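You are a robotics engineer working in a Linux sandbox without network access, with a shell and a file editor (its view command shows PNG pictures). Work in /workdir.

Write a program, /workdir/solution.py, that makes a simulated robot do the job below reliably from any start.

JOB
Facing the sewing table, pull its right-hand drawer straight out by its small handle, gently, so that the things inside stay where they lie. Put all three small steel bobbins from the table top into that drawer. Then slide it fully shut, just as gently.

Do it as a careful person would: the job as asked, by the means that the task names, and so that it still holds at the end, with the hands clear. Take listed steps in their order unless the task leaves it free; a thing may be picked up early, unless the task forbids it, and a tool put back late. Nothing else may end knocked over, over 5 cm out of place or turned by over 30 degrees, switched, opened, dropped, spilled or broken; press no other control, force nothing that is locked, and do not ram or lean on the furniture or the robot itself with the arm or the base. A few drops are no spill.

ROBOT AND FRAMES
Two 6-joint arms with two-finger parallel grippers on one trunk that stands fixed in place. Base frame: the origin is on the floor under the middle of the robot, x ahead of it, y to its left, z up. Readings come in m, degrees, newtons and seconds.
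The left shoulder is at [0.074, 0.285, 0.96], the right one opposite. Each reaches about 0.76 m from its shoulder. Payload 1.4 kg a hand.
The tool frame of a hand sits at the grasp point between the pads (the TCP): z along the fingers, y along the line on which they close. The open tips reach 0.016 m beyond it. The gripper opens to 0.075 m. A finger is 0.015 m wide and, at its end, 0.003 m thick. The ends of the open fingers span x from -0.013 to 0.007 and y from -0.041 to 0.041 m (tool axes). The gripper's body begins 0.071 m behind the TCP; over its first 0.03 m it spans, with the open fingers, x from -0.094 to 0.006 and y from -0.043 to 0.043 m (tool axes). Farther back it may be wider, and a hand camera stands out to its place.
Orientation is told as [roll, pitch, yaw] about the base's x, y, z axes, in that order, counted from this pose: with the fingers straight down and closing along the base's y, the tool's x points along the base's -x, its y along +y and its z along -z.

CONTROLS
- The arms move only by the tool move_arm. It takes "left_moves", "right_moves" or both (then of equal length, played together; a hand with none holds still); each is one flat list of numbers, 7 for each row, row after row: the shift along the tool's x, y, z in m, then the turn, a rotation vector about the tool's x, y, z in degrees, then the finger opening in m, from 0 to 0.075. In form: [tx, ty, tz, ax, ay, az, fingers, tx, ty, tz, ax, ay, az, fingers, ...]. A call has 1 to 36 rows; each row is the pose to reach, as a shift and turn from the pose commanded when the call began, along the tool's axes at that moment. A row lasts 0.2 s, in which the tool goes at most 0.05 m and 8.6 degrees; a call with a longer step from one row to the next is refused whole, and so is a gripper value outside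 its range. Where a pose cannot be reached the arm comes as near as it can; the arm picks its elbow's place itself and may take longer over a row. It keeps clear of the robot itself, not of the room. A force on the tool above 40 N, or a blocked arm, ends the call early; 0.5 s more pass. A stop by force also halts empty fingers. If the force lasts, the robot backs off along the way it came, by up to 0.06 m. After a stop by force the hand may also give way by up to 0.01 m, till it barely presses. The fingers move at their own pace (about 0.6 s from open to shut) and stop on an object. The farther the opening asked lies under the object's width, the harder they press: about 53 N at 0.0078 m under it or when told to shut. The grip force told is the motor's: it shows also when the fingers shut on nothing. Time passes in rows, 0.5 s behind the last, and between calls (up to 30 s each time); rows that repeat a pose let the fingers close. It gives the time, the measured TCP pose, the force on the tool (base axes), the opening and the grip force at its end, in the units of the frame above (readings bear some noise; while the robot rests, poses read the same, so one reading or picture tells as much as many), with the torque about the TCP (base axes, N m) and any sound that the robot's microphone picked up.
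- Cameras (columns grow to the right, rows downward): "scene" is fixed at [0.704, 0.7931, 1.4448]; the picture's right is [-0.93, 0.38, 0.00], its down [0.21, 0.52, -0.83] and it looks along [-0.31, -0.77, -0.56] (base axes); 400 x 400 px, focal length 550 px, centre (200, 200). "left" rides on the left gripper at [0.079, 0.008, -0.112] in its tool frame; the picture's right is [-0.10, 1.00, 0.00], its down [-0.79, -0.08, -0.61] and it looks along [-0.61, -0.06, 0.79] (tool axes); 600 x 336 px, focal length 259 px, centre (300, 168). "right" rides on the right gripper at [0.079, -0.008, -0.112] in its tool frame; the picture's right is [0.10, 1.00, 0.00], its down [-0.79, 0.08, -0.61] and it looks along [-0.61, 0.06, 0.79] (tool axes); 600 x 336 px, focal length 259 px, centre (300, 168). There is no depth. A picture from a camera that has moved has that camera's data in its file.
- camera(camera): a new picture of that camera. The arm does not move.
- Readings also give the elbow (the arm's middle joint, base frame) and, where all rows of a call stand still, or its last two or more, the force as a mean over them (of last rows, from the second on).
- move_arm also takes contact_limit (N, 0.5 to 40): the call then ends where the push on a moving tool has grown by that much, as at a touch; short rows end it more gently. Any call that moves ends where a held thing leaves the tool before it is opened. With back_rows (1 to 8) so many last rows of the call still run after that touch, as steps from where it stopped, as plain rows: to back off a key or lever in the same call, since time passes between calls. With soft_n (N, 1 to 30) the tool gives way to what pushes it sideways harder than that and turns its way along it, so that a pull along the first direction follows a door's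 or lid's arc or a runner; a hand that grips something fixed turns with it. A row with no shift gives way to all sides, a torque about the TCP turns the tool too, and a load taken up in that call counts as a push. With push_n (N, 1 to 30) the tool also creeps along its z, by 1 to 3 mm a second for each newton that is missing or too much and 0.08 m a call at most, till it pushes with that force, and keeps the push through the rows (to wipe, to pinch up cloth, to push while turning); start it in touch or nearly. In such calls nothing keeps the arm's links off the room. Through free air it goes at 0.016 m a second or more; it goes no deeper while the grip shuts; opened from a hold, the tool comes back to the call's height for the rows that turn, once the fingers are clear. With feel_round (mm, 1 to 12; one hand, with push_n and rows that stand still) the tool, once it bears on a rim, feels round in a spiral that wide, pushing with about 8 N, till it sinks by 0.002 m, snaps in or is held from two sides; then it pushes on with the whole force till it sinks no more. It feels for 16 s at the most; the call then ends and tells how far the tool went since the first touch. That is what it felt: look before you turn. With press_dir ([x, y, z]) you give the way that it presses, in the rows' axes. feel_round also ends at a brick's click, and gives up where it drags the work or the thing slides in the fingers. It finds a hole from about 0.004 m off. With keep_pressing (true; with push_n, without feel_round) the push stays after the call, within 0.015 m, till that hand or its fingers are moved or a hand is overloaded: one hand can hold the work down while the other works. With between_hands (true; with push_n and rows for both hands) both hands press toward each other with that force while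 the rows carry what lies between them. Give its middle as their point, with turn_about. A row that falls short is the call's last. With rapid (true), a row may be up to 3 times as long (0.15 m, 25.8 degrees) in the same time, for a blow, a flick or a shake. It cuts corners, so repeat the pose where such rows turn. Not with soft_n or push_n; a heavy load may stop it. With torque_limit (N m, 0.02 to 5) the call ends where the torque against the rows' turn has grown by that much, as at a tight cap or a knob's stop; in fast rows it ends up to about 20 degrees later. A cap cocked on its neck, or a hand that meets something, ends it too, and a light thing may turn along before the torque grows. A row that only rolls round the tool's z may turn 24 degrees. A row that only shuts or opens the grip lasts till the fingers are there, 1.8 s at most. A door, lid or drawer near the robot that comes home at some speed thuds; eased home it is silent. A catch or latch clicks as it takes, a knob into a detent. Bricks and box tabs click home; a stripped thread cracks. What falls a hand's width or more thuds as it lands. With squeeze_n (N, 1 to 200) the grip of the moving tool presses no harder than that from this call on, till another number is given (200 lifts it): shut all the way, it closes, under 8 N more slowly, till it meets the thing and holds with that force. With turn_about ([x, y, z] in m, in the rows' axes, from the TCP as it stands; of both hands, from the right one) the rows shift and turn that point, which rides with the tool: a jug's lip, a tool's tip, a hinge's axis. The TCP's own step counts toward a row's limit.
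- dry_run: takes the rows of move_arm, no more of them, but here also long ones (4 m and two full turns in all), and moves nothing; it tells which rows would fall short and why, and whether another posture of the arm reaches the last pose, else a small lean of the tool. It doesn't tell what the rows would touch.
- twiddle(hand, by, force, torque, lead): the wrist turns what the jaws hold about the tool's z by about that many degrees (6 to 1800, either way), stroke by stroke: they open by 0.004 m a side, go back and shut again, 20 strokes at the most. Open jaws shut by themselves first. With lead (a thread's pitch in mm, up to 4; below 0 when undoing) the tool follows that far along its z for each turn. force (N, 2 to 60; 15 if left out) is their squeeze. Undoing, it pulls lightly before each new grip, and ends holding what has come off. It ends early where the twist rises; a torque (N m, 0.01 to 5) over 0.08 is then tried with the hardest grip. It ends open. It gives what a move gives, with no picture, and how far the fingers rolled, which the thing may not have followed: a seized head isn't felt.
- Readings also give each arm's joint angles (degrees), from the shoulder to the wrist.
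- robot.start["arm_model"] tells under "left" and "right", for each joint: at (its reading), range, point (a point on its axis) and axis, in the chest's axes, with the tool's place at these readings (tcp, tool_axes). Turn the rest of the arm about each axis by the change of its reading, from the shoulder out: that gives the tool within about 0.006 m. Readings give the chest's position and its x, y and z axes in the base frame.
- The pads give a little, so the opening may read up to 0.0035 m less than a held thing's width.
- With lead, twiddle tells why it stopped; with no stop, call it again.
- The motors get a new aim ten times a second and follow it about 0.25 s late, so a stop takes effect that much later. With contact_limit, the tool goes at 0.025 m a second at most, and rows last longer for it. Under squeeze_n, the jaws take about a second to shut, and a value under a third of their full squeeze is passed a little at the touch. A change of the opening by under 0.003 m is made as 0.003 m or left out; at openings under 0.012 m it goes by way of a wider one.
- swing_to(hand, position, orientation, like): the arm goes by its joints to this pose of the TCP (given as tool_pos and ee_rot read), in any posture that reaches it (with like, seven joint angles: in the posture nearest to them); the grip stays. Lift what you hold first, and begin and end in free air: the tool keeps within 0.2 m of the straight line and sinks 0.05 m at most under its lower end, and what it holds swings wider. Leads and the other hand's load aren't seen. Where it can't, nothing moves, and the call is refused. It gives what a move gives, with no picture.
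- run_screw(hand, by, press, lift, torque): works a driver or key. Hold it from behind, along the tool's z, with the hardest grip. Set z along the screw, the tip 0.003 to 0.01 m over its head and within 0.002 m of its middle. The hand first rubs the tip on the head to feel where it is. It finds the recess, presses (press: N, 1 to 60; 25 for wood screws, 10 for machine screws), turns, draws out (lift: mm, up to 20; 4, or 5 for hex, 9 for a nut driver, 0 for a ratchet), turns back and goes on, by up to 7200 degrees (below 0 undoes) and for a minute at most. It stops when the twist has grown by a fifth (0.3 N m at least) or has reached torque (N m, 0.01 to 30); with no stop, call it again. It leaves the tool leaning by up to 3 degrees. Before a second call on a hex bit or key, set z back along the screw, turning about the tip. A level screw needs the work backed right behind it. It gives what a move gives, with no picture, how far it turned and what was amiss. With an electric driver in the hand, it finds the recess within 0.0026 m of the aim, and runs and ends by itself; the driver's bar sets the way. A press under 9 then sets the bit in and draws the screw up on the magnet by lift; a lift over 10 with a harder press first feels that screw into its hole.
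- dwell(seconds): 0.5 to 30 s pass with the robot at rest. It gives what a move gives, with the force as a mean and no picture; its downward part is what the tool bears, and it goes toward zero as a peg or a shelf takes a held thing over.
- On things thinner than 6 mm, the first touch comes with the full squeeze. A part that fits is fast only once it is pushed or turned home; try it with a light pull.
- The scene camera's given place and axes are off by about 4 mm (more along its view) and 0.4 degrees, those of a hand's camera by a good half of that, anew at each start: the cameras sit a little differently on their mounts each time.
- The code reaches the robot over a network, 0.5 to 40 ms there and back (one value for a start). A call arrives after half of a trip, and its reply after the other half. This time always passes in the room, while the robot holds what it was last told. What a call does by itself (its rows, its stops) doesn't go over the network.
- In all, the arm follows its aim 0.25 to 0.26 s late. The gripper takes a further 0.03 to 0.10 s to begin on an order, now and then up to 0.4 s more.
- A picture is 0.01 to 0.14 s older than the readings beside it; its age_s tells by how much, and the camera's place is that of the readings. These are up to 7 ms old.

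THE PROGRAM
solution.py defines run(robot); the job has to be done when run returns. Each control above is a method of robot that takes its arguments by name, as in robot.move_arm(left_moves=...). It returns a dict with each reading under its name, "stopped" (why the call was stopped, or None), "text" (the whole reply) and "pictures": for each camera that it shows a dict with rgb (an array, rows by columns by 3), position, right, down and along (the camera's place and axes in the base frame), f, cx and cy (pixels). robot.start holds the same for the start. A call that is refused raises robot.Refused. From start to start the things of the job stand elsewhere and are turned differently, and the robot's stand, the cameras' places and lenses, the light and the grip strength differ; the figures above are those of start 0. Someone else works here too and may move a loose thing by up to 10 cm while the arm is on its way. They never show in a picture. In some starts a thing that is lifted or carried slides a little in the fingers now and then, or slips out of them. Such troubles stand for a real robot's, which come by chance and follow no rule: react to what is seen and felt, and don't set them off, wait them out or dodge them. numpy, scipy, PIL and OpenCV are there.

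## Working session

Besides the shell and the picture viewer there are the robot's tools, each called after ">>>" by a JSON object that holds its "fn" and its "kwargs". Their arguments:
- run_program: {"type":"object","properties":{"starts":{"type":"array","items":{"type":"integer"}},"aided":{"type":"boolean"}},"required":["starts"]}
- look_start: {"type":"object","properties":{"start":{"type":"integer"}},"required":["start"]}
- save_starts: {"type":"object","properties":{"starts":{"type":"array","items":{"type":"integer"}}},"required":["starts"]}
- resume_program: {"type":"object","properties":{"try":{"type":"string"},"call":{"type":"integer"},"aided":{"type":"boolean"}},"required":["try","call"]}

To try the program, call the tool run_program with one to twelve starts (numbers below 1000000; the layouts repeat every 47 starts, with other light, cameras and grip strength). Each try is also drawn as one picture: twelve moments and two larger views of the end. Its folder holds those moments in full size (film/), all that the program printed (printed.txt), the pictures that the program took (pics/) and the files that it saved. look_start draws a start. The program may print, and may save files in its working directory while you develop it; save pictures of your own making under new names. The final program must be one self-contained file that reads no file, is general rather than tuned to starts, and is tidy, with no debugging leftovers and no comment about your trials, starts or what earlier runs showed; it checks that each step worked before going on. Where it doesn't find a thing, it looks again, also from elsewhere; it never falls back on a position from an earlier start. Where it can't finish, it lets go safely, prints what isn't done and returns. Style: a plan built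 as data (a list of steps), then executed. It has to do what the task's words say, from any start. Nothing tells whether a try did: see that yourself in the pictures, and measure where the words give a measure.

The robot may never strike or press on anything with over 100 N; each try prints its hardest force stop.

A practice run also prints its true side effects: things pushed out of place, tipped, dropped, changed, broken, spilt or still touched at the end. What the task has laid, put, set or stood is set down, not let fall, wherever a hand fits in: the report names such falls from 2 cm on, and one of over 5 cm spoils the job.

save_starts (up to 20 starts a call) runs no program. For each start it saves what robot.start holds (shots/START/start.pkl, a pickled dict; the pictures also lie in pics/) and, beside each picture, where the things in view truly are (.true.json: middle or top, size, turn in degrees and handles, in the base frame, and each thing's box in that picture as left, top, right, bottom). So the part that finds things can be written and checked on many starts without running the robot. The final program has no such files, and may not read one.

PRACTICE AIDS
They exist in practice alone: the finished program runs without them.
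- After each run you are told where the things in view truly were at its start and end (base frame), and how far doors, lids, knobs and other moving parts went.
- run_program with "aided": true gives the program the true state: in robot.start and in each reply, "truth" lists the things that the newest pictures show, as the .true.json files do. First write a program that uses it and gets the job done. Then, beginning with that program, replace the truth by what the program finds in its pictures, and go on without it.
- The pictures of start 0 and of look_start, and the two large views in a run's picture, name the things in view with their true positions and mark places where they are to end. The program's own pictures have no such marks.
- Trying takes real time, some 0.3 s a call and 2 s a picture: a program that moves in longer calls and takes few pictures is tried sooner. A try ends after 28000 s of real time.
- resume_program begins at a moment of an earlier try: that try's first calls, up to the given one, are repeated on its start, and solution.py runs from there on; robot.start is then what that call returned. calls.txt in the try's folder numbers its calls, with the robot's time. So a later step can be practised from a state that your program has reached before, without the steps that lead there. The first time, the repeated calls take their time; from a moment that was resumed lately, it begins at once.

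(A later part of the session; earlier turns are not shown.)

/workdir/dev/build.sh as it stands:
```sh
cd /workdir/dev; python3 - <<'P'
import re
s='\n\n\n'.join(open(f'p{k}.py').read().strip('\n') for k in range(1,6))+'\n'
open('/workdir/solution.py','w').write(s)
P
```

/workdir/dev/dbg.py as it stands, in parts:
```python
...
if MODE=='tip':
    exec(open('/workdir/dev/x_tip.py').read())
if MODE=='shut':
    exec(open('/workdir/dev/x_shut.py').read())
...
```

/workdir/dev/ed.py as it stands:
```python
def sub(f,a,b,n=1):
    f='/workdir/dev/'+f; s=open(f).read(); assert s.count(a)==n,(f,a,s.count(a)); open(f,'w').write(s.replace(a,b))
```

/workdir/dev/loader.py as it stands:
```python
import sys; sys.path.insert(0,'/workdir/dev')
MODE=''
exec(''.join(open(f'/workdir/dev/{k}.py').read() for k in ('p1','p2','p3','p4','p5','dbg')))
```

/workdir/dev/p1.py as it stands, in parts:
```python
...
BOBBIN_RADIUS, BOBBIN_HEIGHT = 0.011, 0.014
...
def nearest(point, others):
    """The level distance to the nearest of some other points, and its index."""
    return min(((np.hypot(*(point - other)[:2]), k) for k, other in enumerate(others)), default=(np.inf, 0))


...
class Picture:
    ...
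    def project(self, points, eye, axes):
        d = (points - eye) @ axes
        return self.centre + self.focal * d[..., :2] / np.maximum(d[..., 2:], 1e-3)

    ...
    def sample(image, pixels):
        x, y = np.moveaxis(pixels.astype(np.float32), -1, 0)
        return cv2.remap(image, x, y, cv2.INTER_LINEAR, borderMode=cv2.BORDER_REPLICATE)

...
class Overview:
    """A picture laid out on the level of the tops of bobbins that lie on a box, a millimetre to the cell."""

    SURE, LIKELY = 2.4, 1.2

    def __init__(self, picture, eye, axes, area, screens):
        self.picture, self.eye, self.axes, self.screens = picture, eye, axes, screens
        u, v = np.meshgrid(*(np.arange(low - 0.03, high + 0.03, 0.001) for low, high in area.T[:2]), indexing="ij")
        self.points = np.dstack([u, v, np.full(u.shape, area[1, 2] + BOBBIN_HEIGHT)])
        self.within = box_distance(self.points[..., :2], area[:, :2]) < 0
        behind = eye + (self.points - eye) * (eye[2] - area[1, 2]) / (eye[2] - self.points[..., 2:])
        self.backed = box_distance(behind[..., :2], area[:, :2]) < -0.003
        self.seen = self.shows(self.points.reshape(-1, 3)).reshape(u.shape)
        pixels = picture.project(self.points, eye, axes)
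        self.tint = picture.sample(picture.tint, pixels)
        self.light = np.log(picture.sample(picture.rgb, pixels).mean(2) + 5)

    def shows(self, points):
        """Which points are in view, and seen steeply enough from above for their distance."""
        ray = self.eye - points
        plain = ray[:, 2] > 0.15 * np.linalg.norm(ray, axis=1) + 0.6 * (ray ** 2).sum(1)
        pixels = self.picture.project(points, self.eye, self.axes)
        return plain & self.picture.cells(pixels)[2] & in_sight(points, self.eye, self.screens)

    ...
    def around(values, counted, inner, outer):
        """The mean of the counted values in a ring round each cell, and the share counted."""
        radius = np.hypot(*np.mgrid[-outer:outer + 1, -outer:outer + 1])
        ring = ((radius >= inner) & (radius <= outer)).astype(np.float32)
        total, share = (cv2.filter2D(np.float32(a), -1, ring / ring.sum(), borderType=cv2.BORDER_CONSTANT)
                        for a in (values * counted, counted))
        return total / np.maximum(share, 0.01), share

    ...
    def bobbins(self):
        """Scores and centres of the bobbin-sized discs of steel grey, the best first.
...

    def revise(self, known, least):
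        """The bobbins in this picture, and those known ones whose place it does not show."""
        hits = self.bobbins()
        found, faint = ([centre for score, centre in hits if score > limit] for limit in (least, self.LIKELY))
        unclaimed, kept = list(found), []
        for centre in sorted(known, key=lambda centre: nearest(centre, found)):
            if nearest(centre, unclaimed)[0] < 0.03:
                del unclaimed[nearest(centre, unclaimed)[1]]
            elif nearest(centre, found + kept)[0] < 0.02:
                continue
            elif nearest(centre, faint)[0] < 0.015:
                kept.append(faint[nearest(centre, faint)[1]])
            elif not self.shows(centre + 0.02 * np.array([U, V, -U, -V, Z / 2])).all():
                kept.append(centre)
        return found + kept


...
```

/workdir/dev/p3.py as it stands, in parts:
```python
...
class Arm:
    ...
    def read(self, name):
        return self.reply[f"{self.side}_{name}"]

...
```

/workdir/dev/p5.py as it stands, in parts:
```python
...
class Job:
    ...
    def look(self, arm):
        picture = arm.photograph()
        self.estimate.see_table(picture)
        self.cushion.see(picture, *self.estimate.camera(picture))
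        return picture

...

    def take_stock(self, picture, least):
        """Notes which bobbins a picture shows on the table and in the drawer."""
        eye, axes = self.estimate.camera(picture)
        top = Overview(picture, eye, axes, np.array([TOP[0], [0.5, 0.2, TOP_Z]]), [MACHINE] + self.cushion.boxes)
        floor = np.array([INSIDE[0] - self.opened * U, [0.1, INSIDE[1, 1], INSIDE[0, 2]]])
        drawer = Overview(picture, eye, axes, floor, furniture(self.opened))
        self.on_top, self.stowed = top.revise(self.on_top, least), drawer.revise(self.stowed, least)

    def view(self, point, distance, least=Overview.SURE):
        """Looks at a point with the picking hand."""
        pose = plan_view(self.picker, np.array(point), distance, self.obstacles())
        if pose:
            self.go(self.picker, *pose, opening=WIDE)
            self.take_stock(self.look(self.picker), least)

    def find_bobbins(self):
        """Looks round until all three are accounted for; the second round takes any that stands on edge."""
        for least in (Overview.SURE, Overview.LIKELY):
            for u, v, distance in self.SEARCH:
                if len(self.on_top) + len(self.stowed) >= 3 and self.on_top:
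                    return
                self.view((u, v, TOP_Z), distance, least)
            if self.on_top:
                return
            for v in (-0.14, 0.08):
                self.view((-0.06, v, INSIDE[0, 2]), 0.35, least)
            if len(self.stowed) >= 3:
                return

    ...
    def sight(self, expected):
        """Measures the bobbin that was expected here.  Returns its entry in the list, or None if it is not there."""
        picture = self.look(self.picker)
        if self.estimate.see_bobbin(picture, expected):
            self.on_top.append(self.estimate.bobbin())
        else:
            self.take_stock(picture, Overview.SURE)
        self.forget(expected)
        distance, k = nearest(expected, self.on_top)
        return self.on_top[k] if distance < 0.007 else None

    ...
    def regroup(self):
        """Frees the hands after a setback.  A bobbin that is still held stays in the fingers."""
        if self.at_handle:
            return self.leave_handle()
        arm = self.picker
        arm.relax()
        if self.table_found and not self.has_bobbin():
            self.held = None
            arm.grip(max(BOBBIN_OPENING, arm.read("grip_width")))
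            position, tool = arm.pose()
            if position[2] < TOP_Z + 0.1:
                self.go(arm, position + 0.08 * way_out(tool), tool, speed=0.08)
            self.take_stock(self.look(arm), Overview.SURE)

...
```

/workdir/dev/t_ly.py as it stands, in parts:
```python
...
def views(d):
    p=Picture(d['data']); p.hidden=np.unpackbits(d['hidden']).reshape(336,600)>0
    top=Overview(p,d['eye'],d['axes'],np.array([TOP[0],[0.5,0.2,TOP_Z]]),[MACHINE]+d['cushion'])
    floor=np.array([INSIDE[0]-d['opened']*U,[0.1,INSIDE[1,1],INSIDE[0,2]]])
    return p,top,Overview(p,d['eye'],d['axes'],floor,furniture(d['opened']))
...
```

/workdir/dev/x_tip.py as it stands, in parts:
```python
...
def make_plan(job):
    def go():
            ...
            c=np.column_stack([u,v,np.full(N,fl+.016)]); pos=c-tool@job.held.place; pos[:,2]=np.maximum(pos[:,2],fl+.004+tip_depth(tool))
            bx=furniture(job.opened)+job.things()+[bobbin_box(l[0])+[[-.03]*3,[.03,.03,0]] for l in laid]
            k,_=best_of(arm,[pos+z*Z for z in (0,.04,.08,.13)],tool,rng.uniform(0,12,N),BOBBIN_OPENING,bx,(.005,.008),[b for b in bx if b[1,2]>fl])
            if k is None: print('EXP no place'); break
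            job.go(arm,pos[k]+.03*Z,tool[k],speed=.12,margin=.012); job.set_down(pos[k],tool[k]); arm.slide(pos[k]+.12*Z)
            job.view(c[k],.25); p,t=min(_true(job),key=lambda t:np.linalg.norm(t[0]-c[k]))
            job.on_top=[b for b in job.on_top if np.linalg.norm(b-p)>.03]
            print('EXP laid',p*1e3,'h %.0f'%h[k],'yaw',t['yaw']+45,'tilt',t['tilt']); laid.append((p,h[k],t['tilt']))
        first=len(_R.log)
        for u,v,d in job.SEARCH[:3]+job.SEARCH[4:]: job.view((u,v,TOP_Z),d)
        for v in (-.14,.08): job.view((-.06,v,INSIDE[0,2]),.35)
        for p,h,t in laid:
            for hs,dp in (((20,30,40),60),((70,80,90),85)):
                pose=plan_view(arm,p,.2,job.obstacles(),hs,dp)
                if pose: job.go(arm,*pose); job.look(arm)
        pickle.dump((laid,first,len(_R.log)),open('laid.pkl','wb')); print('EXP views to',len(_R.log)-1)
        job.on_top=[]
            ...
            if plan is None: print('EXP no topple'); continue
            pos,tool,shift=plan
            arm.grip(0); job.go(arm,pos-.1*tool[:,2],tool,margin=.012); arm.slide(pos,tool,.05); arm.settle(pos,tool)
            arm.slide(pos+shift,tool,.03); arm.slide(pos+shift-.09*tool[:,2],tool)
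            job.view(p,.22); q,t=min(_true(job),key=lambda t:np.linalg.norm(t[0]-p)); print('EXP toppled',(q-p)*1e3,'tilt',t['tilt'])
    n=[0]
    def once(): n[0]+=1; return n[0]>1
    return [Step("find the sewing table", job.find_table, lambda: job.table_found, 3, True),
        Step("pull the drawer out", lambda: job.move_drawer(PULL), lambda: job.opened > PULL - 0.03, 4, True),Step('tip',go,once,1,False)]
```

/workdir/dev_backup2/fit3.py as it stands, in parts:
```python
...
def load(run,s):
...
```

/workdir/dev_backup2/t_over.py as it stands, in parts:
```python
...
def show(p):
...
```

```bash
cd /workdir/dev && python3 - <<'E'
from ed import sub
sub('p1.py','''    SURE, LIKELY = 2.4, 1.2
''','''    SURE, LIKELY, BUSY = 2.4, 1.2, 0.33
''')
sub('p1.py','''        pixels = picture.project(self.points, eye, axes)
        self.tint = picture.sample(picture.tint, pixels)
        self.light = np.log(picture.sample(picture.rgb, pixels).mean(2) + 5)
''','''        pixels = picture.project(self.points, eye, axes)
        self.tint, self.gx, self.gy = (picture.sample(layer, pixels) for layer in (picture.tint, picture.gx, picture.gy))
        self.light = np.log(picture.sample(picture.rgb, pixels).mean(2) + 5)
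''')
sub('p1.py','''    def revise(self, known, least):
        """The bobbins in this picture, and those known ones whose place it does not show."""
        hits = self.bobbins()
        found, faint = ([centre for score, centre in hits if score > limit] for limit in (least, self.LIKELY))
''','''    def specks(self):
        """Centres of the small patches with edges all ways on a plain ground, as of a bobbin on its side."""
        slope = self.gx + 1j * self.gy
        strength = np.linalg.norm(slope, axis=2)
        edges = np.clip(strength / 0.06 - 0.15, 0, 1)
        ways = edges * (slope ** 2).sum(2) / np.maximum(strength ** 2, 1e-9)
        one_way = np.hypot(*(self.around(part, self.seen, 0, 13)[0] for part in (ways.real, ways.imag)))
        disc, whole = self.around(edges, self.seen, 0, 13)
        ring, share = self.around(edges, self.seen & self.backed, 21, 28)
        near = np.linalg.norm(self.points - self.eye, axis=2) < 0.4
        score = (disc - one_way - ring) * ((whole > 0.9) & (share > 0.3) & self.within & self.backed & near)
        score = cv2.GaussianBlur(score, (0, 0), 1.5)
        peaks = (score > self.BUSY) & (score == ndimage.maximum_filter(score, 71))
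        return list(self.points[peaks] - BOBBIN_HEIGHT / 2 * Z)

    def revise(self, known, any_way_up):
        """The bobbins in this picture, and those known ones whose place it does not show."""
        hits, specks = self.bobbins(), self.specks()
        found, faint = ([centre for score, centre in hits if score > limit] for limit in (self.SURE, self.LIKELY))
        faint += specks
        if any_way_up:
            found += [centre for centre in specks if nearest(centre, found)[0] > 0.045]
''')
sub('p1.py','''        self.tint, self.gx, self.gy = (picture.sample(layer, pixels) for layer in (picture.tint, picture.gx, picture.gy))
''','''        self.tint, self.gx, self.gy = (picture.sample(part, pixels) for part in (picture.tint, picture.gx, picture.gy))
''')
sub('p5.py','def take_stock(self, picture, least):','def take_stock(self, picture, any_way_up=False):')
sub('p5.py','top.revise(self.on_top, least), drawer.revise(self.stowed, least)','top.revise(self.on_top, any_way_up), drawer.revise(self.stowed, any_way_up)')
sub('p5.py','def view(self, point, distance, least=Overview.SURE):','def view(self, point, distance, any_way_up=False):')
sub('p5.py','self.take_stock(self.look(self.picker), least)','self.take_stock(self.look(self.picker), any_way_up)')
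sub('p5.py','''the second round takes any that stands on edge."""
        for least in (Overview.SURE, Overview.LIKELY):''','''the second round takes any that lies on its side."""
        for any_way_up in (False, True):''')
sub('p5.py','distance, least)','distance, any_way_up)')
sub('p5.py','0.35, least)','0.35, any_way_up)')
sub('p5.py','self.take_stock(picture, Overview.SURE)','self.take_stock(picture)')
sub('p5.py','self.take_stock(self.look(arm), Overview.SURE)','self.take_stock(self.look(arm))')
E
cat > t_ly4.py <<'E'
from t_ly import *
from multiprocessing import Pool
E0=pickle.load(open('det.pkl','rb')); E0=[d for d in E0 if d['opened']>.2 and d['eye'][2]>.8]
for d in E0:
    d['cushion']=[c+np.array([[-0.031,-0.031,-0.024],[0.031,0.031,0.016]]) for c in d['cushion']]; d['bobbins']=[(b,0,0) for b in d['bobbins']]
def one(a):
    k,d=a; p,top,dr=views(d); res=[]
    for name,o in (('top',top),('dr',dr)):
        sp=o.specks(); bs=[x for x in d['bobbins'] if (x[0][2]>.7)==(name=='top')]
        for b,tilt,yaw in bs:
            if o.shows(b+0.016*np.array([U,V,-U,-V,Z/2])).all() and np.linalg.norm(d['eye']-b)<.39:
                res.append(('L' if 45<tilt<135 else 'U',k,name,nearest(b,sp)[0]))
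        res+=[('F',k,name,*(c[:2]*1e3).round(),round(np.linalg.norm(d['eye']-c),2)) for c in sp if nearest(c,[x[0] for x in bs])[0]>.04]
    return res
with Pool(2) as P: R=sum(P.map(one,list(enumerate(D+E0))),[])
print(len(D+E0),'views')
for kind in 'LU':
    e=np.array([r[3] for r in R if r[0]==kind]); print(kind,len(e),'found',(e<.02).sum(),'err',np.percentile(e[e<.02],[50,90,100])*1e3)
print([tuple(map(str,r[1:])) for r in R if r[0]=='F'])
E
time python3 t_ly4.py
```

```text
173 views
L 41 found 37 err [ 4.65  9.31 12.33]
U 142 found 54 err [ 5.45 12.28 19.39]
[('22', 'top', '161.0', '-223.0', '0.2'), ('23', 'top', '168.0', '-321.0', '0.12'), ('109', 'dr', '-135.0', '193.0', '0.36')]
real	1m14.072s
user	2m22.389s
sys	0m3.699s
```

```bash
cd /workdir/dev && python3 - <<'E'
s=open('x_tip.py').read()
a=s.index("        first=len(_R.log)"); b=s.index("    n=[0]\n")
s=s[:a]+"        job.on_top=[]; job.stowed=[]; globals()['plan_pinch']=_pp\n"+s[b:]
s="_pp=plan_pinch; _mp=make_plan\n"+s.replace("Step('tip',go,once,1,False)]","Step('tip',go,once,1,False)]+_mp(job)[2:]")
open('x_tip2.py','w').write(s)
from ed import sub
sub('dbg.py',"if MODE=='shut':","if MODE=='tip2':\n    exec(open('/workdir/dev/x_tip2.py').read())\nif MODE=='shut':")
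E
cd /workdir; sed "s/MODE=''/MODE='tip2'/" dev/loader.py > solution.py; python3 -c "import solution"
```

```text
(no output)
```

>>> {"fn": "run_program", "kwargs": {"starts": [442,441], "aided": true}}

```text
start 442: the program ran to its end; ended at 434 s after 221 calls; force stops 1, the hardest at 40 N; side effects: bobbin tipped; bobbin tipped; bobbin tipped; picture: runs/037_start442/film.png
truly, at the start (base frame, m): sewing table right drawer middle [0.822, -0.175, 0.651], slid to 0.0 (shut 0.0, open 0.34); bobbin middle [0.642, -0.289, 0.757], turned -136.0 degrees; bobbin middle [0.645, -0.228, 0.757], turned -130.0 degrees; bobbin middle [0.523, -0.252, 0.757], turned 78.0 degrees; rough stone middle [0.293, -0.583, 0.863], turned 64.0 degrees; rough stone middle [0.345, -0.53, 0.863], turned 160.0 degrees; stone tray middle [0.368, -0.552, 0.862], turned -135.0 degrees; rough stone middle [0.335, -0.626, 0.863], turned -176.0 degrees; rough stone middle [0.399, -0.477, 0.865], turned 116.0 degrees; rough stone middle [0.388, -0.573, 0.864], turned 169.0 degrees; pot saucer middle [0.184, -0.679, 0.862], turned 135.0 degrees; rough stone middle [0.442, -0.521, 0.864], turned -103.0 degrees; clay pot middle [0.269, -0.792, 0.895], turned 135.0 degrees; potting bench left drawer middle [0.264, -0.734, 0.751], slid to 0.0 (shut 0.0, open 0.34); soil scoop middle [0.163, -0.841, 0.871], turned 135.0 degrees; stone tumbler middle [0.559, -0.757, 0.935], turned -135.0 degrees
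truly, at the end (base frame, m): sewing table right drawer middle [0.822, -0.175, 0.651], slid to -0.0 (shut 0.0, open 0.34); rough stone middle [0.399, -0.477, 0.865], turned 116.0 degrees; rough stone middle [0.345, -0.53, 0.863], turned 160.0 degrees; rough stone middle [0.442, -0.521, 0.864], turned -103.0 degrees; stone tray middle [0.368, -0.552, 0.862], turned -135.0 degrees; rough stone middle [0.388, -0.573, 0.864], turned 169.0 degrees; rough stone middle [0.293, -0.583, 0.863], turned 64.0 degrees; rough stone middle [0.335, -0.626, 0.863], turned -176.0 degrees; stone tumbler power switch middle [0.523, -0.643, 0.887], slid to -0.0 (shut 0.0, open 0.012)
truly, parts that move: sewing table right drawer slides from 0 (shut) to 340 (open) mm: 0 at the start, 0 to 295.5 on the way, -0 at the end; potting bench left drawer slides from 0 (shut) to 340 (open) mm: 0 at the start, 0 to 0 on the way, 0 at the end; stone tumbler power switch slides from 0 (shut) to 12 (open) mm: -0 at the start, -0 to -0 on the way, -0 at the end; sewing machine power switch slides from 0 (shut) to 12 (open) mm: -0 at the start, -0 to -0 on the way, -0 at the end; sewing machine stitch dial turns from 0 (shut) to 180 (open) degrees: 0 at the start, 0 to 0 on the way, 0 at the end; sewing machine hand wheel turns from 0 (shut) to 360 (open) degrees: -0 at the start, -0 to -0 on the way, -0 at the end; stone tumbler lid turns from 0 (shut) to 95 (open) degrees: -0 at the start, -0 to -0 on the way, -0 at the end
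EXP laid [ -70.7 -179.6  649. ] h 157 yaw -110.0 tilt 90
EXP laid [-145.7 -147.1  647. ] h -10 yaw -96.0 tilt 90
While trying to pick: the bobbin is not in the fingers.
EXP laid [  95.5 -259.5  761. ] h 160 yaw 69.0 tilt 90
inspected 44.2+-0.5 true 46.7
inspected 0.2+-0.8 true 0.0
All steps are done.

start 441: the program ran to its end; ended at 512 s after 246 calls; force stops 0; side effects: bobbin tipped; bobbin tipped; bobbin tipped; picture: runs/037_start441/film.png
truly, at the start (base frame, m): sewing table right drawer middle [0.787, -0.14, 0.651], slid to 0.0 (shut 0.0, open 0.34); bobbin middle [0.711, -0.24, 0.757], turned 118.0 degrees; bobbin middle [0.638, -0.257, 0.757], turned -108.0 degrees; bobbin middle [0.569, -0.354, 0.757], turned -164.0 degrees; rough stone middle [0.258, -0.548, 0.863], turned 64.0 degrees; rough stone middle [0.31, -0.495, 0.863], turned 160.0 degrees; stone tray middle [0.332, -0.516, 0.862], turned -135.0 degrees; rough stone middle [0.3, -0.591, 0.863], turned -176.0 degrees; rough stone middle [0.353, -0.538, 0.864], turned 169.0 degrees; rough stone middle [0.364, -0.441, 0.865], turned 116.0 degrees; rough stone middle [0.406, -0.486, 0.864], turned -103.0 degrees; pot saucer middle [0.148, -0.643, 0.862], turned 135.0 degrees; clay pot middle [0.233, -0.757, 0.895], turned 135.0 degrees; stone tumbler power switch middle [0.488, -0.608, 0.887], slid to -0.0 (shut 0.0, open 0.012); potting bench left drawer middle [0.228, -0.698, 0.751], slid to 0.0 (shut 0.0, open 0.34); soil scoop middle [0.127, -0.806, 0.871], turned 135.0 degrees
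truly, at the end (base frame, m): sewing table right drawer middle [0.787, -0.14, 0.651], slid to -0.0 (shut 0.0, open 0.34); rough stone middle [0.364, -0.441, 0.865], turned 116.0 degrees; rough stone middle [0.406, -0.486, 0.864], turned -103.0 degrees; rough stone middle [0.31, -0.495, 0.863], turned 160.0 degrees; stone tray middle [0.332, -0.516, 0.862], turned -135.0 degrees; rough stone middle [0.353, -0.538, 0.864], turned 169.0 degrees; rough stone middle [0.258, -0.548, 0.863], turned 64.0 degrees; rough stone middle [0.3, -0.591, 0.863], turned -176.0 degrees; stone tumbler power switch middle [0.488, -0.608, 0.887], slid to -0.0 (shut 0.0, open 0.012); pin cushion middle [0.672, -0.361, 0.77]
truly, parts that move: sewing table right drawer slides from 0 (shut) to 340 (open) mm: 0 at the start, 0 to 294 on the way, -0 at the end; stone tumbler power switch slides from 0 (shut) to 12 (open) mm: -0 at the start, -0 to -0 on the way, -0 at the end; potting bench left drawer slides from 0 (shut) to 340 (open) mm: 0 at the start, 0 to 0 on the way, 0 at the end; stone tumbler lid turns from 0 (shut) to 95 (open) degrees: -0 at the start, -0 to -0 on the way, -0 at the end; sewing machine power switch slides from 0 (shut) to 12 (open) mm: -0 at the start, -0 to -0 on the way, -0 at the end; sewing machine stitch dial turns from 0 (shut) to 180 (open) degrees: 0 at the start, 0 to 0 on the way, 0 at the end; sewing machine hand wheel turns from 0 (shut) to 360 (open) degrees: -0 at the start, -0 to -0 on the way, -0 at the end; sewing machine needle bar slides from 0 (shut) to 12 (open) mm: 0.2 at the start, 0.2 to 0.2 on the way, 0.2 at the end
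EXP laid [ -58.7 -195.9  645. ] h 149 yaw 147.0 tilt 180
EXP laid [-116.7 -166.2  648. ] h 10 yaw -77.0 tilt 89
EXP laid [  70.  -246.8  761. ] h 147 yaw -123.0 tilt 90
inspected 43.1+-0.5 true 43.8
note #235 heard: thud
inspected -2.0+-0.8 true 0.0
All steps are done.
```

```bash
cd /workdir && sh dev/build.sh && python3 -c "import solution" && awk 'length>120' solution.py | wc -l && wc -l solution.py && cp solution.py dev/final_v3.py && rm -rf dev_backup5 && mkdir dev_backup5 && cp dev/p?.py dev/dbg.py dev_backup5/ && grep -n "least\b" solution.py | head -20
```

```text
0
1399 solution.py
881:def best_of(arm, stops, tool, merit, opening, boxes, least, fingers_avoid=None):
883:    while the fingers and the rest of the arm keep their least gaps to the boxes.
894:        spare = np.min(arm.gaps(q[:, part], opening, boxes, fingers_avoid), 1) - np.array(least)[:, None]
915:    least, most = sorted([max(start, 0), goal])
921:    inner, outer = position - least * U, position - most * U
926:    boxes = furniture(least) + handle_boxes(least)[1:]
```

>>> {"fn": "run_program", "kwargs": {"starts": [444,445,446,447,448,449,450,451,452]}}

```text
start 444: the program ran to its end; ended at 292 s after 143 calls; force stops 0; side effects: none; picture: runs/038_start444/film.png
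truly, at the start (base frame, m): sewing table right drawer middle [0.787, -0.211, 0.651], slid to 0.0 (shut 0.0, open 0.34); bobbin middle [0.713, -0.216, 0.757], turned -125.0 degrees; bobbin middle [0.641, -0.344, 0.757], turned 105.0 degrees; bobbin middle [0.574, -0.342, 0.757], turned 172.0 degrees; rough stone middle [0.364, -0.512, 0.865], turned 116.0 degrees; rough stone middle [0.406, -0.557, 0.864], turned -103.0 degrees; stone tray middle [0.332, -0.587, 0.862], turned -135.0 degrees; pin cushion middle [0.672, -0.431, 0.77]
truly, at the end (base frame, m): sewing table right drawer middle [0.787, -0.211, 0.651], slid to -0.0 (shut 0.0, open 0.34); rough stone middle [0.364, -0.512, 0.865], turned 116.0 degrees; rough stone middle [0.406, -0.557, 0.864], turned -103.0 degrees; stone tray middle [0.332, -0.587, 0.862], turned -135.0 degrees; pin cushion middle [0.672, -0.431, 0.77]
truly, parts that move: sewing table right drawer slides from 0 (shut) to 340 (open) mm: 0 at the start, 0 to 293.4 on the way, -0 at the end; sewing machine power switch slides from 0 (shut) to 12 (open) mm: -0 at the start, -0 to -0 on the way, -0 at the end; sewing machine stitch dial turns from 0 (shut) to 180 (open) degrees: 0 at the start, 0 to 0 on the way, 0 at the end; sewing machine hand wheel turns from 0 (shut) to 360 (open) degrees: -0 at the start, -0 to -0 on the way, -0 at the end; sewing machine run switch slides from 0 (shut) to 12 (open) mm: -0 at the start, -0 to -0 on the way, -0 at the end; sewing machine needle bar slides from 0 (shut) to 12 (open) mm: 0.2 at the start, 0.2 to 0.2 on the way, 0.2 at the end; sewing machine presser foot slides from 0 (shut) to 14 (open) mm: 0.1 at the start, 0.1 to 0.1 on the way, 0.1 at the end
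All steps are done.

start 445: the program ran to its end; ended at 294 s after 141 calls; force stops 0; side effects: none; picture: runs/038_start445/film.png
truly, at the start (base frame, m): sewing table right drawer middle [0.787, -0.14, 0.651], slid to 0.0 (shut 0.0, open 0.34); bobbin middle [0.702, -0.118, 0.757], turned 87.0 degrees; bobbin middle [0.61, -0.17, 0.757], turned -165.0 degrees; bobbin middle [0.569, -0.32, 0.757], turned -48.0 degrees; rough stone middle [0.258, -0.548, 0.863], turned 64.0 degrees; rough stone middle [0.31, -0.495, 0.863], turned 160.0 degrees; stone tray middle [0.332, -0.516, 0.862], turned -135.0 degrees; rough stone middle [0.3, -0.591, 0.863], turned -176.0 degrees; rough stone middle [0.353, -0.538, 0.864], turned 169.0 degrees; rough stone middle [0.364, -0.441, 0.865], turned 116.0 degrees; rough stone middle [0.406, -0.486, 0.864], turned -103.0 degrees; pot saucer middle [0.148, -0.643, 0.862], turned 135.0 degrees; clay pot middle [0.233, -0.757, 0.895], turned 135.0 degrees; potting bench left drawer middle [0.228, -0.698, 0.751], slid to 0.0 (shut 0.0, open 0.34); soil scoop middle [0.127, -0.806, 0.871], turned 135.0 degrees; stone tumbler lid middle [0.52, -0.718, 1.025], turned to -0.0 degrees (shut 0.0, open 95.0)
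truly, at the end (base frame, m): sewing table right drawer middle [0.787, -0.14, 0.651], slid to 0.0 (shut 0.0, open 0.34); rough stone middle [0.364, -0.441, 0.865], turned 116.0 degrees; rough stone middle [0.406, -0.486, 0.864], turned -103.0 degrees; rough stone middle [0.31, -0.495, 0.863], turned 160.0 degrees; stone tray middle [0.332, -0.516, 0.862], turned -135.0 degrees; rough stone middle [0.353, -0.538, 0.864], turned 169.0 degrees; rough stone middle [0.258, -0.548, 0.863], turned 64.0 degrees; rough stone middle [0.3, -0.591, 0.863], turned -176.0 degrees; stone tumbler power switch middle [0.488, -0.608, 0.887], slid to -0.0 (shut 0.0, open 0.012); pin cushion middle [0.672, -0.361, 0.77]
truly, parts that move: sewing table right drawer slides from 0 (shut) to 340 (open) mm: 0 at the start, 0 to 292.3 on the way, 0 at the end; potting bench left drawer slides from 0 (shut) to 340 (open) mm: 0 at the start, 0 to 0 on the way, 0 at the end; stone tumbler lid turns from 0 (shut) to 95 (open) degrees: -0 at the start, -0 to -0 on the way, -0 at the end; stone tumbler power switch slides from 0 (shut) to 12 (open) mm: -0 at the start, -0 to -0 on the way, -0 at the end; sewing machine power switch slides from 0 (shut) to 12 (open) mm: -0 at the start, -0 to -0 on the way, -0 at the end; sewing machine stitch dial turns from 0 (shut) to 180 (open) degrees: 0 at the start, 0 to 0 on the way, 0 at the end; sewing machine hand wheel turns from 0 (shut) to 360 (open) degrees: -0 at the start, -0 to -0 on the way, -0 at the end; sewing machine winder switch slides from 0 (shut) to 12 (open) mm: 0 at the start, 0 to 0 on the way, 0 at the end
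All steps are done.

start 446: the program ran to its end; ended at 327 s after 155 calls; force stops 0; side effects: none; picture: runs/038_start446/film.png
truly, at the start (base frame, m): sewing table right drawer middle [0.787, -0.14, 0.651], slid to 0.0 (shut 0.0, open 0.34); bobbin middle [0.584, -0.304, 0.757], turned 14.0 degrees; bobbin middle [0.762, -0.327, 0.757], turned -48.0 degrees; bobbin middle [0.607, -0.391, 0.757], turned -93.0 degrees; rough stone middle [0.364, -0.441, 0.865], turned 116.0 degrees; rough stone middle [0.31, -0.495, 0.863], turned 160.0 degrees; rough stone middle [0.406, -0.486, 0.864], turned -103.0 degrees; stone tray middle [0.332, -0.516, 0.862], turned -135.0 degrees; rough stone middle [0.353, -0.538, 0.864], turned 169.0 degrees; stone tumbler power switch middle [0.488, -0.608, 0.887], slid to -0.0 (shut 0.0, open 0.012); pin cushion middle [0.672, -0.361, 0.77]
truly, at the end (base frame, m): sewing table right drawer middle [0.787, -0.14, 0.651], slid to 0.0 (shut 0.0, open 0.34); rough stone middle [0.364, -0.441, 0.865], turned 116.0 degrees; rough stone middle [0.406, -0.486, 0.864], turned -103.0 degrees; stone tray middle [0.332, -0.516, 0.862], turned -135.0 degrees; rough stone middle [0.353, -0.538, 0.864], turned 169.0 degrees; rough stone middle [0.3, -0.591, 0.863], turned -176.0 degrees; stone tumbler power switch middle [0.488, -0.608, 0.887], slid to -0.0 (shut 0.0, open 0.012); pin cushion middle [0.672, -0.361, 0.77]; pot saucer middle [0.148, -0.643, 0.862], turned 135.0 degrees; stone tumbler lid middle [0.52, -0.718, 1.025], turned to -0.0 degrees (shut 0.0, open 95.0)
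truly, parts that move: sewing table right drawer slides from 0 (shut) to 340 (open) mm: 0 at the start, 0 to 295.5 on the way, 0 at the end; stone tumbler power switch slides from 0 (shut) to 12 (open) mm: -0 at the start, -0 to -0 on the way, -0 at the end; stone tumbler lid turns from 0 (shut) to 95 (open) degrees: -0 at the start, -0 to -0 on the way, -0 at the end; sewing machine power switch slides from 0 (shut) to 12 (open) mm: -0 at the start, -0 to -0 on the way, -0 at the end; sewing machine stitch dial turns from 0 (shut) to 180 (open) degrees: 0 at the start, 0 to 0 on the way, 0 at the end; sewing machine hand wheel turns from 0 (shut) to 360 (open) degrees: -0 at the start, -0 to -0 on the way, -0 at the end; sewing machine needle bar slides from 0 (shut) to 12 (open) mm: 0.2 at the start, 0.2 to 0.2 on the way, 0.2 at the end; sewing machine run switch slides from 0 (shut) to 12 (open) mm: -0 at the start, -0 to -0 on the way, -0 at the end
All steps are done.

start 447: the program ran to its end; ended at 312 s after 152 calls; force stops 0; side effects: none; picture: runs/038_start447/film.png
truly, at the start (base frame, m): sewing table right drawer middle [0.787, -0.211, 0.651], slid to 0.0 (shut 0.0, open 0.34); bobbin middle [0.641, -0.351, 0.757], turned 60.0 degrees; bobbin middle [0.558, -0.322, 0.757], turned 106.0 degrees; bobbin middle [0.482, -0.303, 0.757], turned -152.0 degrees; rough stone middle [0.364, -0.512, 0.865], turned 116.0 degrees; rough stone middle [0.406, -0.557, 0.864], turned -103.0 degrees; stone tray middle [0.332, -0.587, 0.862], turned -135.0 degrees; rough stone middle [0.353, -0.608, 0.864], turned 169.0 degrees; rough stone middle [0.3, -0.661, 0.863], turned -176.0 degrees; pin cushion middle [0.672, -0.431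, 0.77]; stone tumbler power switch middle [0.488, -0.679, 0.887], slid to -0.0 (shut 0.0, open 0.012)
truly, at the end (base frame, m): sewing table right drawer middle [0.787, -0.211, 0.651], slid to 0.0 (shut 0.0, open 0.34); rough stone middle [0.364, -0.512, 0.865], turned 116.0 degrees; rough stone middle [0.406, -0.557, 0.864], turned -103.0 degrees; rough stone middle [0.31, -0.566, 0.863], turned 160.0 degrees; stone tray middle [0.332, -0.587, 0.862], turned -135.0 degrees; rough stone middle [0.353, -0.608, 0.864], turned 169.0 degrees; rough stone middle [0.258, -0.619, 0.863], turned 64.0 degrees; rough stone middle [0.3, -0.661, 0.863], turned -176.0 degrees; stone tumbler power switch middle [0.488, -0.679, 0.887], slid to -0.0 (shut 0.0, open 0.012); pin cushion middle [0.672, -0.431, 0.77]
truly, parts that move: sewing table right drawer slides from 0 (shut) to 340 (open) mm: 0 at the start, 0 to 295.7 on the way, 0 at the end; stone tumbler power switch slides from 0 (shut) to 12 (open) mm: -0 at the start, -0 to -0 on the way, -0 at the end; sewing machine power switch slides from 0 (shut) to 12 (open) mm: -0 at the start, -0 to -0 on the way, -0 at the end; sewing machine stitch dial turns from 0 (shut) to 180 (open) degrees: 0 at the start, 0 to 0 on the way, 0 at the end; sewing machine hand wheel turns from 0 (shut) to 360 (open) degrees: -0 at the start, -0 to -0 on the way, -0 at the end; stone tumbler grit disc turns from 0 (shut) to 360 (open) degrees: -0 at the start, -0 to -0 on the way, -0 at the end
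All steps are done.

start 448: the program ran to its end; ended at 283 s after 134 calls; force stops 0; side effects: none; picture: runs/038_start448/film.png
truly, at the start (base frame, m): sewing table right drawer middle [0.787, -0.14, 0.651], slid to 0.0 (shut 0.0, open 0.34); bobbin middle [0.757, -0.269, 0.757], turned 20.0 degrees; bobbin middle [0.641, -0.086, 0.757], turned -49.0 degrees; bobbin middle [0.581, -0.132, 0.757], turned -21.0 degrees; rough stone middle [0.31, -0.495, 0.863], turned 160.0 degrees; stone tray middle [0.332, -0.516, 0.862], turned -135.0 degrees; rough stone middle [0.258, -0.548, 0.863], turned 64.0 degrees; pin cushion middle [0.672, -0.361, 0.77]; rough stone middle [0.3, -0.591, 0.863], turned -176.0 degrees; stone tumbler power switch middle [0.488, -0.608, 0.887], slid to -0.0 (shut 0.0, open 0.012)
truly, at the end (base frame, m): sewing table right drawer middle [0.787, -0.14, 0.651], slid to 0.0 (shut 0.0, open 0.34); rough stone middle [0.364, -0.441, 0.865], turned 116.0 degrees; rough stone middle [0.406, -0.486, 0.864], turned -103.0 degrees; rough stone middle [0.31, -0.495, 0.863], turned 160.0 degrees; stone tray middle [0.332, -0.516, 0.862], turned -135.0 degrees; rough stone middle [0.353, -0.538, 0.864], turned 169.0 degrees; rough stone middle [0.258, -0.548, 0.863], turned 64.0 degrees; stone tumbler power switch middle [0.488, -0.608, 0.887], slid to -0.0 (shut 0.0, open 0.012); pin cushion middle [0.672, -0.361, 0.77]; pot saucer middle [0.148, -0.643, 0.862], turned 135.0 degrees
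truly, parts that move: sewing table right drawer slides from 0 (shut) to 340 (open) mm: 0 at the start, 0 to 293.4 on the way, 0 at the end; stone tumbler power switch slides from 0 (shut) to 12 (open) mm: -0 at the start, -0 to -0 on the way, -0 at the end; stone tumbler lid turns from 0 (shut) to 95 (open) degrees: -0 at the start, -0 to -0 on the way, -0 at the end; sewing machine power switch slides from 0 (shut) to 12 (open) mm: -0 at the start, -0 to -0 on the way, -0 at the end; sewing machine stitch dial turns from 0 (shut) to 180 (open) degrees: 0 at the start, 0 to 0 on the way, 0 at the end; sewing machine hand wheel turns from 0 (shut) to 360 (open) degrees: -0 at the start, -0 to -0 on the way, -0 at the end; sewing machine run switch slides from 0 (shut) to 12 (open) mm: -0 at the start, -0 to -0 on the way, -0 at the end; sewing machine needle bar slides from 0 (shut) to 12 (open) mm: 0.2 at the start, 0.2 to 0.2 on the way, 0.2 at the end
All steps are done.

start 449: the program ran to its end; ended at 286 s after 133 calls; force stops 0; side effects: none; picture: runs/038_start449/film.png
truly, at the start (base frame, m): sewing table right drawer middle [0.787, -0.281, 0.651], slid to 0.0 (shut 0.0, open 0.34); bobbin middle [0.686, -0.252, 0.757], turned -48.0 degrees; bobbin middle [0.73, -0.317, 0.757], turned -42.0 degrees; bobbin middle [0.692, -0.369, 0.757], turned 80.0 degrees; rough stone middle [0.364, -0.583, 0.865], turned 116.0 degrees; rough stone middle [0.31, -0.637, 0.863], turned 160.0 degrees; rough stone middle [0.406, -0.627, 0.864], turned -103.0 degrees; stone tray middle [0.332, -0.658, 0.862], turned -135.0 degrees; rough stone middle [0.353, -0.679, 0.864], turned 169.0 degrees
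truly, at the end (base frame, m): sewing table right drawer middle [0.787, -0.281, 0.651], slid to 0.0 (shut 0.0, open 0.34); rough stone middle [0.364, -0.583, 0.865], turned 116.0 degrees; rough stone middle [0.406, -0.627, 0.864], turned -103.0 degrees; rough stone middle [0.31, -0.637, 0.863], turned 160.0 degrees; stone tray middle [0.332, -0.658, 0.862], turned -135.0 degrees; rough stone middle [0.353, -0.679, 0.864], turned 169.0 degrees; rough stone middle [0.258, -0.689, 0.863], turned 64.0 degrees
truly, parts that move: sewing table right drawer slides from 0 (shut) to 340 (open) mm: 0 at the start, 0 to 290.4 on the way, 0 at the end; sewing machine power switch slides from 0 (shut) to 12 (open) mm: -0 at the start, -0 to -0 on the way, -0 at the end; sewing machine stitch dial turns from 0 (shut) to 180 (open) degrees: 0 at the start, 0 to 0 on the way, 0 at the end; stone tumbler power switch slides from 0 (shut) to 12 (open) mm: -0 at the start, -0 to -0 on the way, -0 at the end; sewing machine hand wheel turns from 0 (shut) to 360 (open) degrees: -0 at the start, -0 to -0 on the way, -0 at the end; sewing machine run switch slides from 0 (shut) to 12 (open) mm: -0 at the start, -0 to -0 on the way, -0 at the end; sewing machine presser foot slides from 0 (shut) to 14 (open) mm: 0.1 at the start, 0.1 to 0.1 on the way, 0.1 at the end; sewing machine needle bar slides from 0 (shut) to 12 (open) mm: 0.2 at the start, 0.2 to 0.2 on the way, 0.2 at the end
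All steps are done.

start 450: the program ran to its end; ended at 307 s after 152 calls; force stops 0; side effects: none; picture: runs/038_start450/film.png
truly, at the start (base frame, m): sewing table right drawer middle [0.787, -0.211, 0.651], slid to 0.0 (shut 0.0, open 0.34); bobbin middle [0.496, -0.299, 0.757], turned -163.0 degrees; bobbin middle [0.564, -0.215, 0.757], turned -134.0 degrees; bobbin middle [0.636, -0.293, 0.757], turned -87.0 degrees; rough stone middle [0.364, -0.512, 0.865], turned 116.0 degrees; rough stone middle [0.406, -0.557, 0.864], turned -103.0 degrees; stone tray middle [0.332, -0.587, 0.862], turned -135.0 degrees; rough stone middle [0.353, -0.608, 0.864], turned 169.0 degrees
truly, at the end (base frame, m): sewing table right drawer middle [0.787, -0.211, 0.651], slid to 0.0 (shut 0.0, open 0.34); rough stone middle [0.364, -0.512, 0.865], turned 116.0 degrees; rough stone middle [0.406, -0.557, 0.864], turned -103.0 degrees; rough stone middle [0.31, -0.566, 0.863], turned 160.0 degrees; stone tray middle [0.332, -0.587, 0.862], turned -135.0 degrees; rough stone middle [0.353, -0.608, 0.864], turned 169.0 degrees; rough stone middle [0.3, -0.661, 0.863], turned -176.0 degrees; stone tumbler power switch middle [0.488, -0.679, 0.887], slid to -0.0 (shut 0.0, open 0.012); pin cushion middle [0.672, -0.431, 0.77]
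truly, parts that move: sewing table right drawer slides from 0 (shut) to 340 (open) mm: 0 at the start, 0 to 294.1 on the way, 0 at the end; stone tumbler power switch slides from 0 (shut) to 12 (open) mm: -0 at the start, -0 to -0 on the way, -0 at the end; sewing machine power switch slides from 0 (shut) to 12 (open) mm: -0 at the start, -0 to -0 on the way, -0 at the end; sewing machine stitch dial turns from 0 (shut) to 180 (open) degrees: 0 at the start, 0 to 0 on the way, 0 at the end; sewing machine hand wheel turns from 0 (shut) to 360 (open) degrees: -0 at the start, -0 to -0 on the way, -0 at the end; stone tumbler grit disc turns from 0 (shut) to 360 (open) degrees: -0 at the start, -0 to -0 on the way, -0 at the end
All steps are done.

start 451: the program ran to its end; ended at 452 s after 222 calls; force stops 0; side effects: bobbin tipped; bobbin was dropped, not set down; bobbin was let fall 11 cm into its place; picture: runs/038_start451/film.png
truly, at the start (base frame, m): sewing table right drawer middle [0.752, -0.246, 0.651], slid to 0.0 (shut 0.0, open 0.34); bobbin middle [0.579, -0.223, 0.757], turned 39.0 degrees; bobbin middle [0.511, -0.245, 0.757], turned 64.0 degrees; bobbin middle [0.454, -0.363, 0.757], turned -138.0 degrees; rough stone middle [0.328, -0.547, 0.865], turned 116.0 degrees; rough stone middle [0.371, -0.592, 0.864], turned -103.0 degrees; rough stone middle [0.275, -0.601, 0.863], turned 160.0 degrees; stone tray middle [0.297, -0.622, 0.862], turned -135.0 degrees; rough stone middle [0.318, -0.644, 0.864], turned 169.0 degrees
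truly, at the end (base frame, m): sewing table right drawer middle [0.752, -0.246, 0.651], slid to -0.0 (shut 0.0, open 0.34); rough stone middle [0.328, -0.547, 0.865], turned 116.0 degrees; rough stone middle [0.371, -0.592, 0.864], turned -103.0 degrees; rough stone middle [0.275, -0.601, 0.863], turned 160.0 degrees; stone tray middle [0.297, -0.622, 0.862], turned -135.0 degrees; rough stone middle [0.318, -0.644, 0.864], turned 169.0 degrees; rough stone middle [0.222, -0.654, 0.863], turned 64.0 degrees; pin cushion middle [0.636, -0.467, 0.77]; sewing machine stitch dial middle [0.794, -0.313, 0.96], turned to 0.0 degrees (shut 0.0, open 180.0)
truly, parts that move: sewing table right drawer slides from 0 (shut) to 340 (open) mm: 0 at the start, 0 to 291.6 on the way, -0 at the end; sewing machine stitch dial turns from 0 (shut) to 180 (open) degrees: 0 at the start, 0 to 0 on the way, 0 at the end; sewing machine power switch slides from 0 (shut) to 12 (open) mm: -0 at the start, -0 to -0 on the way, -0 at the end; stone tumbler power switch slides from 0 (shut) to 12 (open) mm: -0 at the start, -0 to -0 on the way, -0 at the end; sewing machine hand wheel turns from 0 (shut) to 360 (open) degrees: -0 at the start, -0 to -0 on the way, -0 at the end; stone tumbler lid turns from 0 (shut) to 95 (open) degrees: -0 at the start, -0 to -0 on the way, -0 at the end; sewing machine run switch slides from 0 (shut) to 12 (open) mm: -0 at the start, -0 to -0 on the way, -0 at the end; sewing machine needle bar slides from 0 (shut) to 12 (open) mm: 0.2 at the start, 0.2 to 0.2 on the way, 0.2 at the end
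While trying to put bobbin 2 of 3 in: the right arm was stopped (stopped in row 11 (right hand): the held thing left the tool; the commanded pose is now the measured one).
All steps are done.

start 452: the program ran to its end; ended at 292 s after 144 calls; force stops 0; side effects: none; picture: runs/038_start452/film.png
truly, at the start (base frame, m): sewing table right drawer middle [0.787, -0.211, 0.651], slid to 0.0 (shut 0.0, open 0.34); bobbin middle [0.74, -0.322, 0.757], turned 37.0 degrees; bobbin middle [0.65, -0.235, 0.757], turned 62.0 degrees; bobbin middle [0.507, -0.269, 0.757], turned 22.0 degrees; rough stone middle [0.364, -0.512, 0.865], turned 116.0 degrees; rough stone middle [0.406, -0.557, 0.864], turned -103.0 degrees; stone tray middle [0.332, -0.587, 0.862], turned -135.0 degrees
truly, at the end (base frame, m): sewing table right drawer middle [0.787, -0.211, 0.651], slid to -0.0 (shut 0.0, open 0.34); rough stone middle [0.406, -0.557, 0.864], turned -103.0 degrees; rough stone middle [0.31, -0.566, 0.863], turned 160.0 degrees; stone tray middle [0.332, -0.587, 0.862], turned -135.0 degrees; rough stone middle [0.353, -0.608, 0.864], turned 169.0 degrees; rough stone middle [0.258, -0.619, 0.863], turned 64.0 degrees; rough stone middle [0.3, -0.661, 0.863], turned -176.0 degrees; stone tumbler power switch middle [0.488, -0.679, 0.887], slid to -0.0 (shut 0.0, open 0.012); pin cushion middle [0.672, -0.431, 0.77]
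truly, parts that move: sewing table right drawer slides from 0 (shut) to 340 (open) mm: 0 at the start, 0 to 295.4 on the way, -0 at the end; stone tumbler power switch slides from 0 (shut) to 12 (open) mm: -0 at the start, -0 to -0 on the way, -0 at the end; sewing machine power switch slides from 0 (shut) to 12 (open) mm: -0 at the start, -0 to -0 on the way, -0 at the end; sewing machine stitch dial turns from 0 (shut) to 180 (open) degrees: 0 at the start, 0 to 0 on the way, 0 at the end; sewing machine hand wheel turns from 0 (shut) to 360 (open) degrees: -0 at the start, -0 to -0 on the way, -0 at the end; sewing machine run switch slides from 0 (shut) to 12 (open) mm: -0 at the start, -0 to -0 on the way, -0 at the end; sewing machine needle bar slides from 0 (shut) to 12 (open) mm: 0.2 at the start, 0.2 to 0.2 on the way, 0.2 at the end
All steps are done.
```

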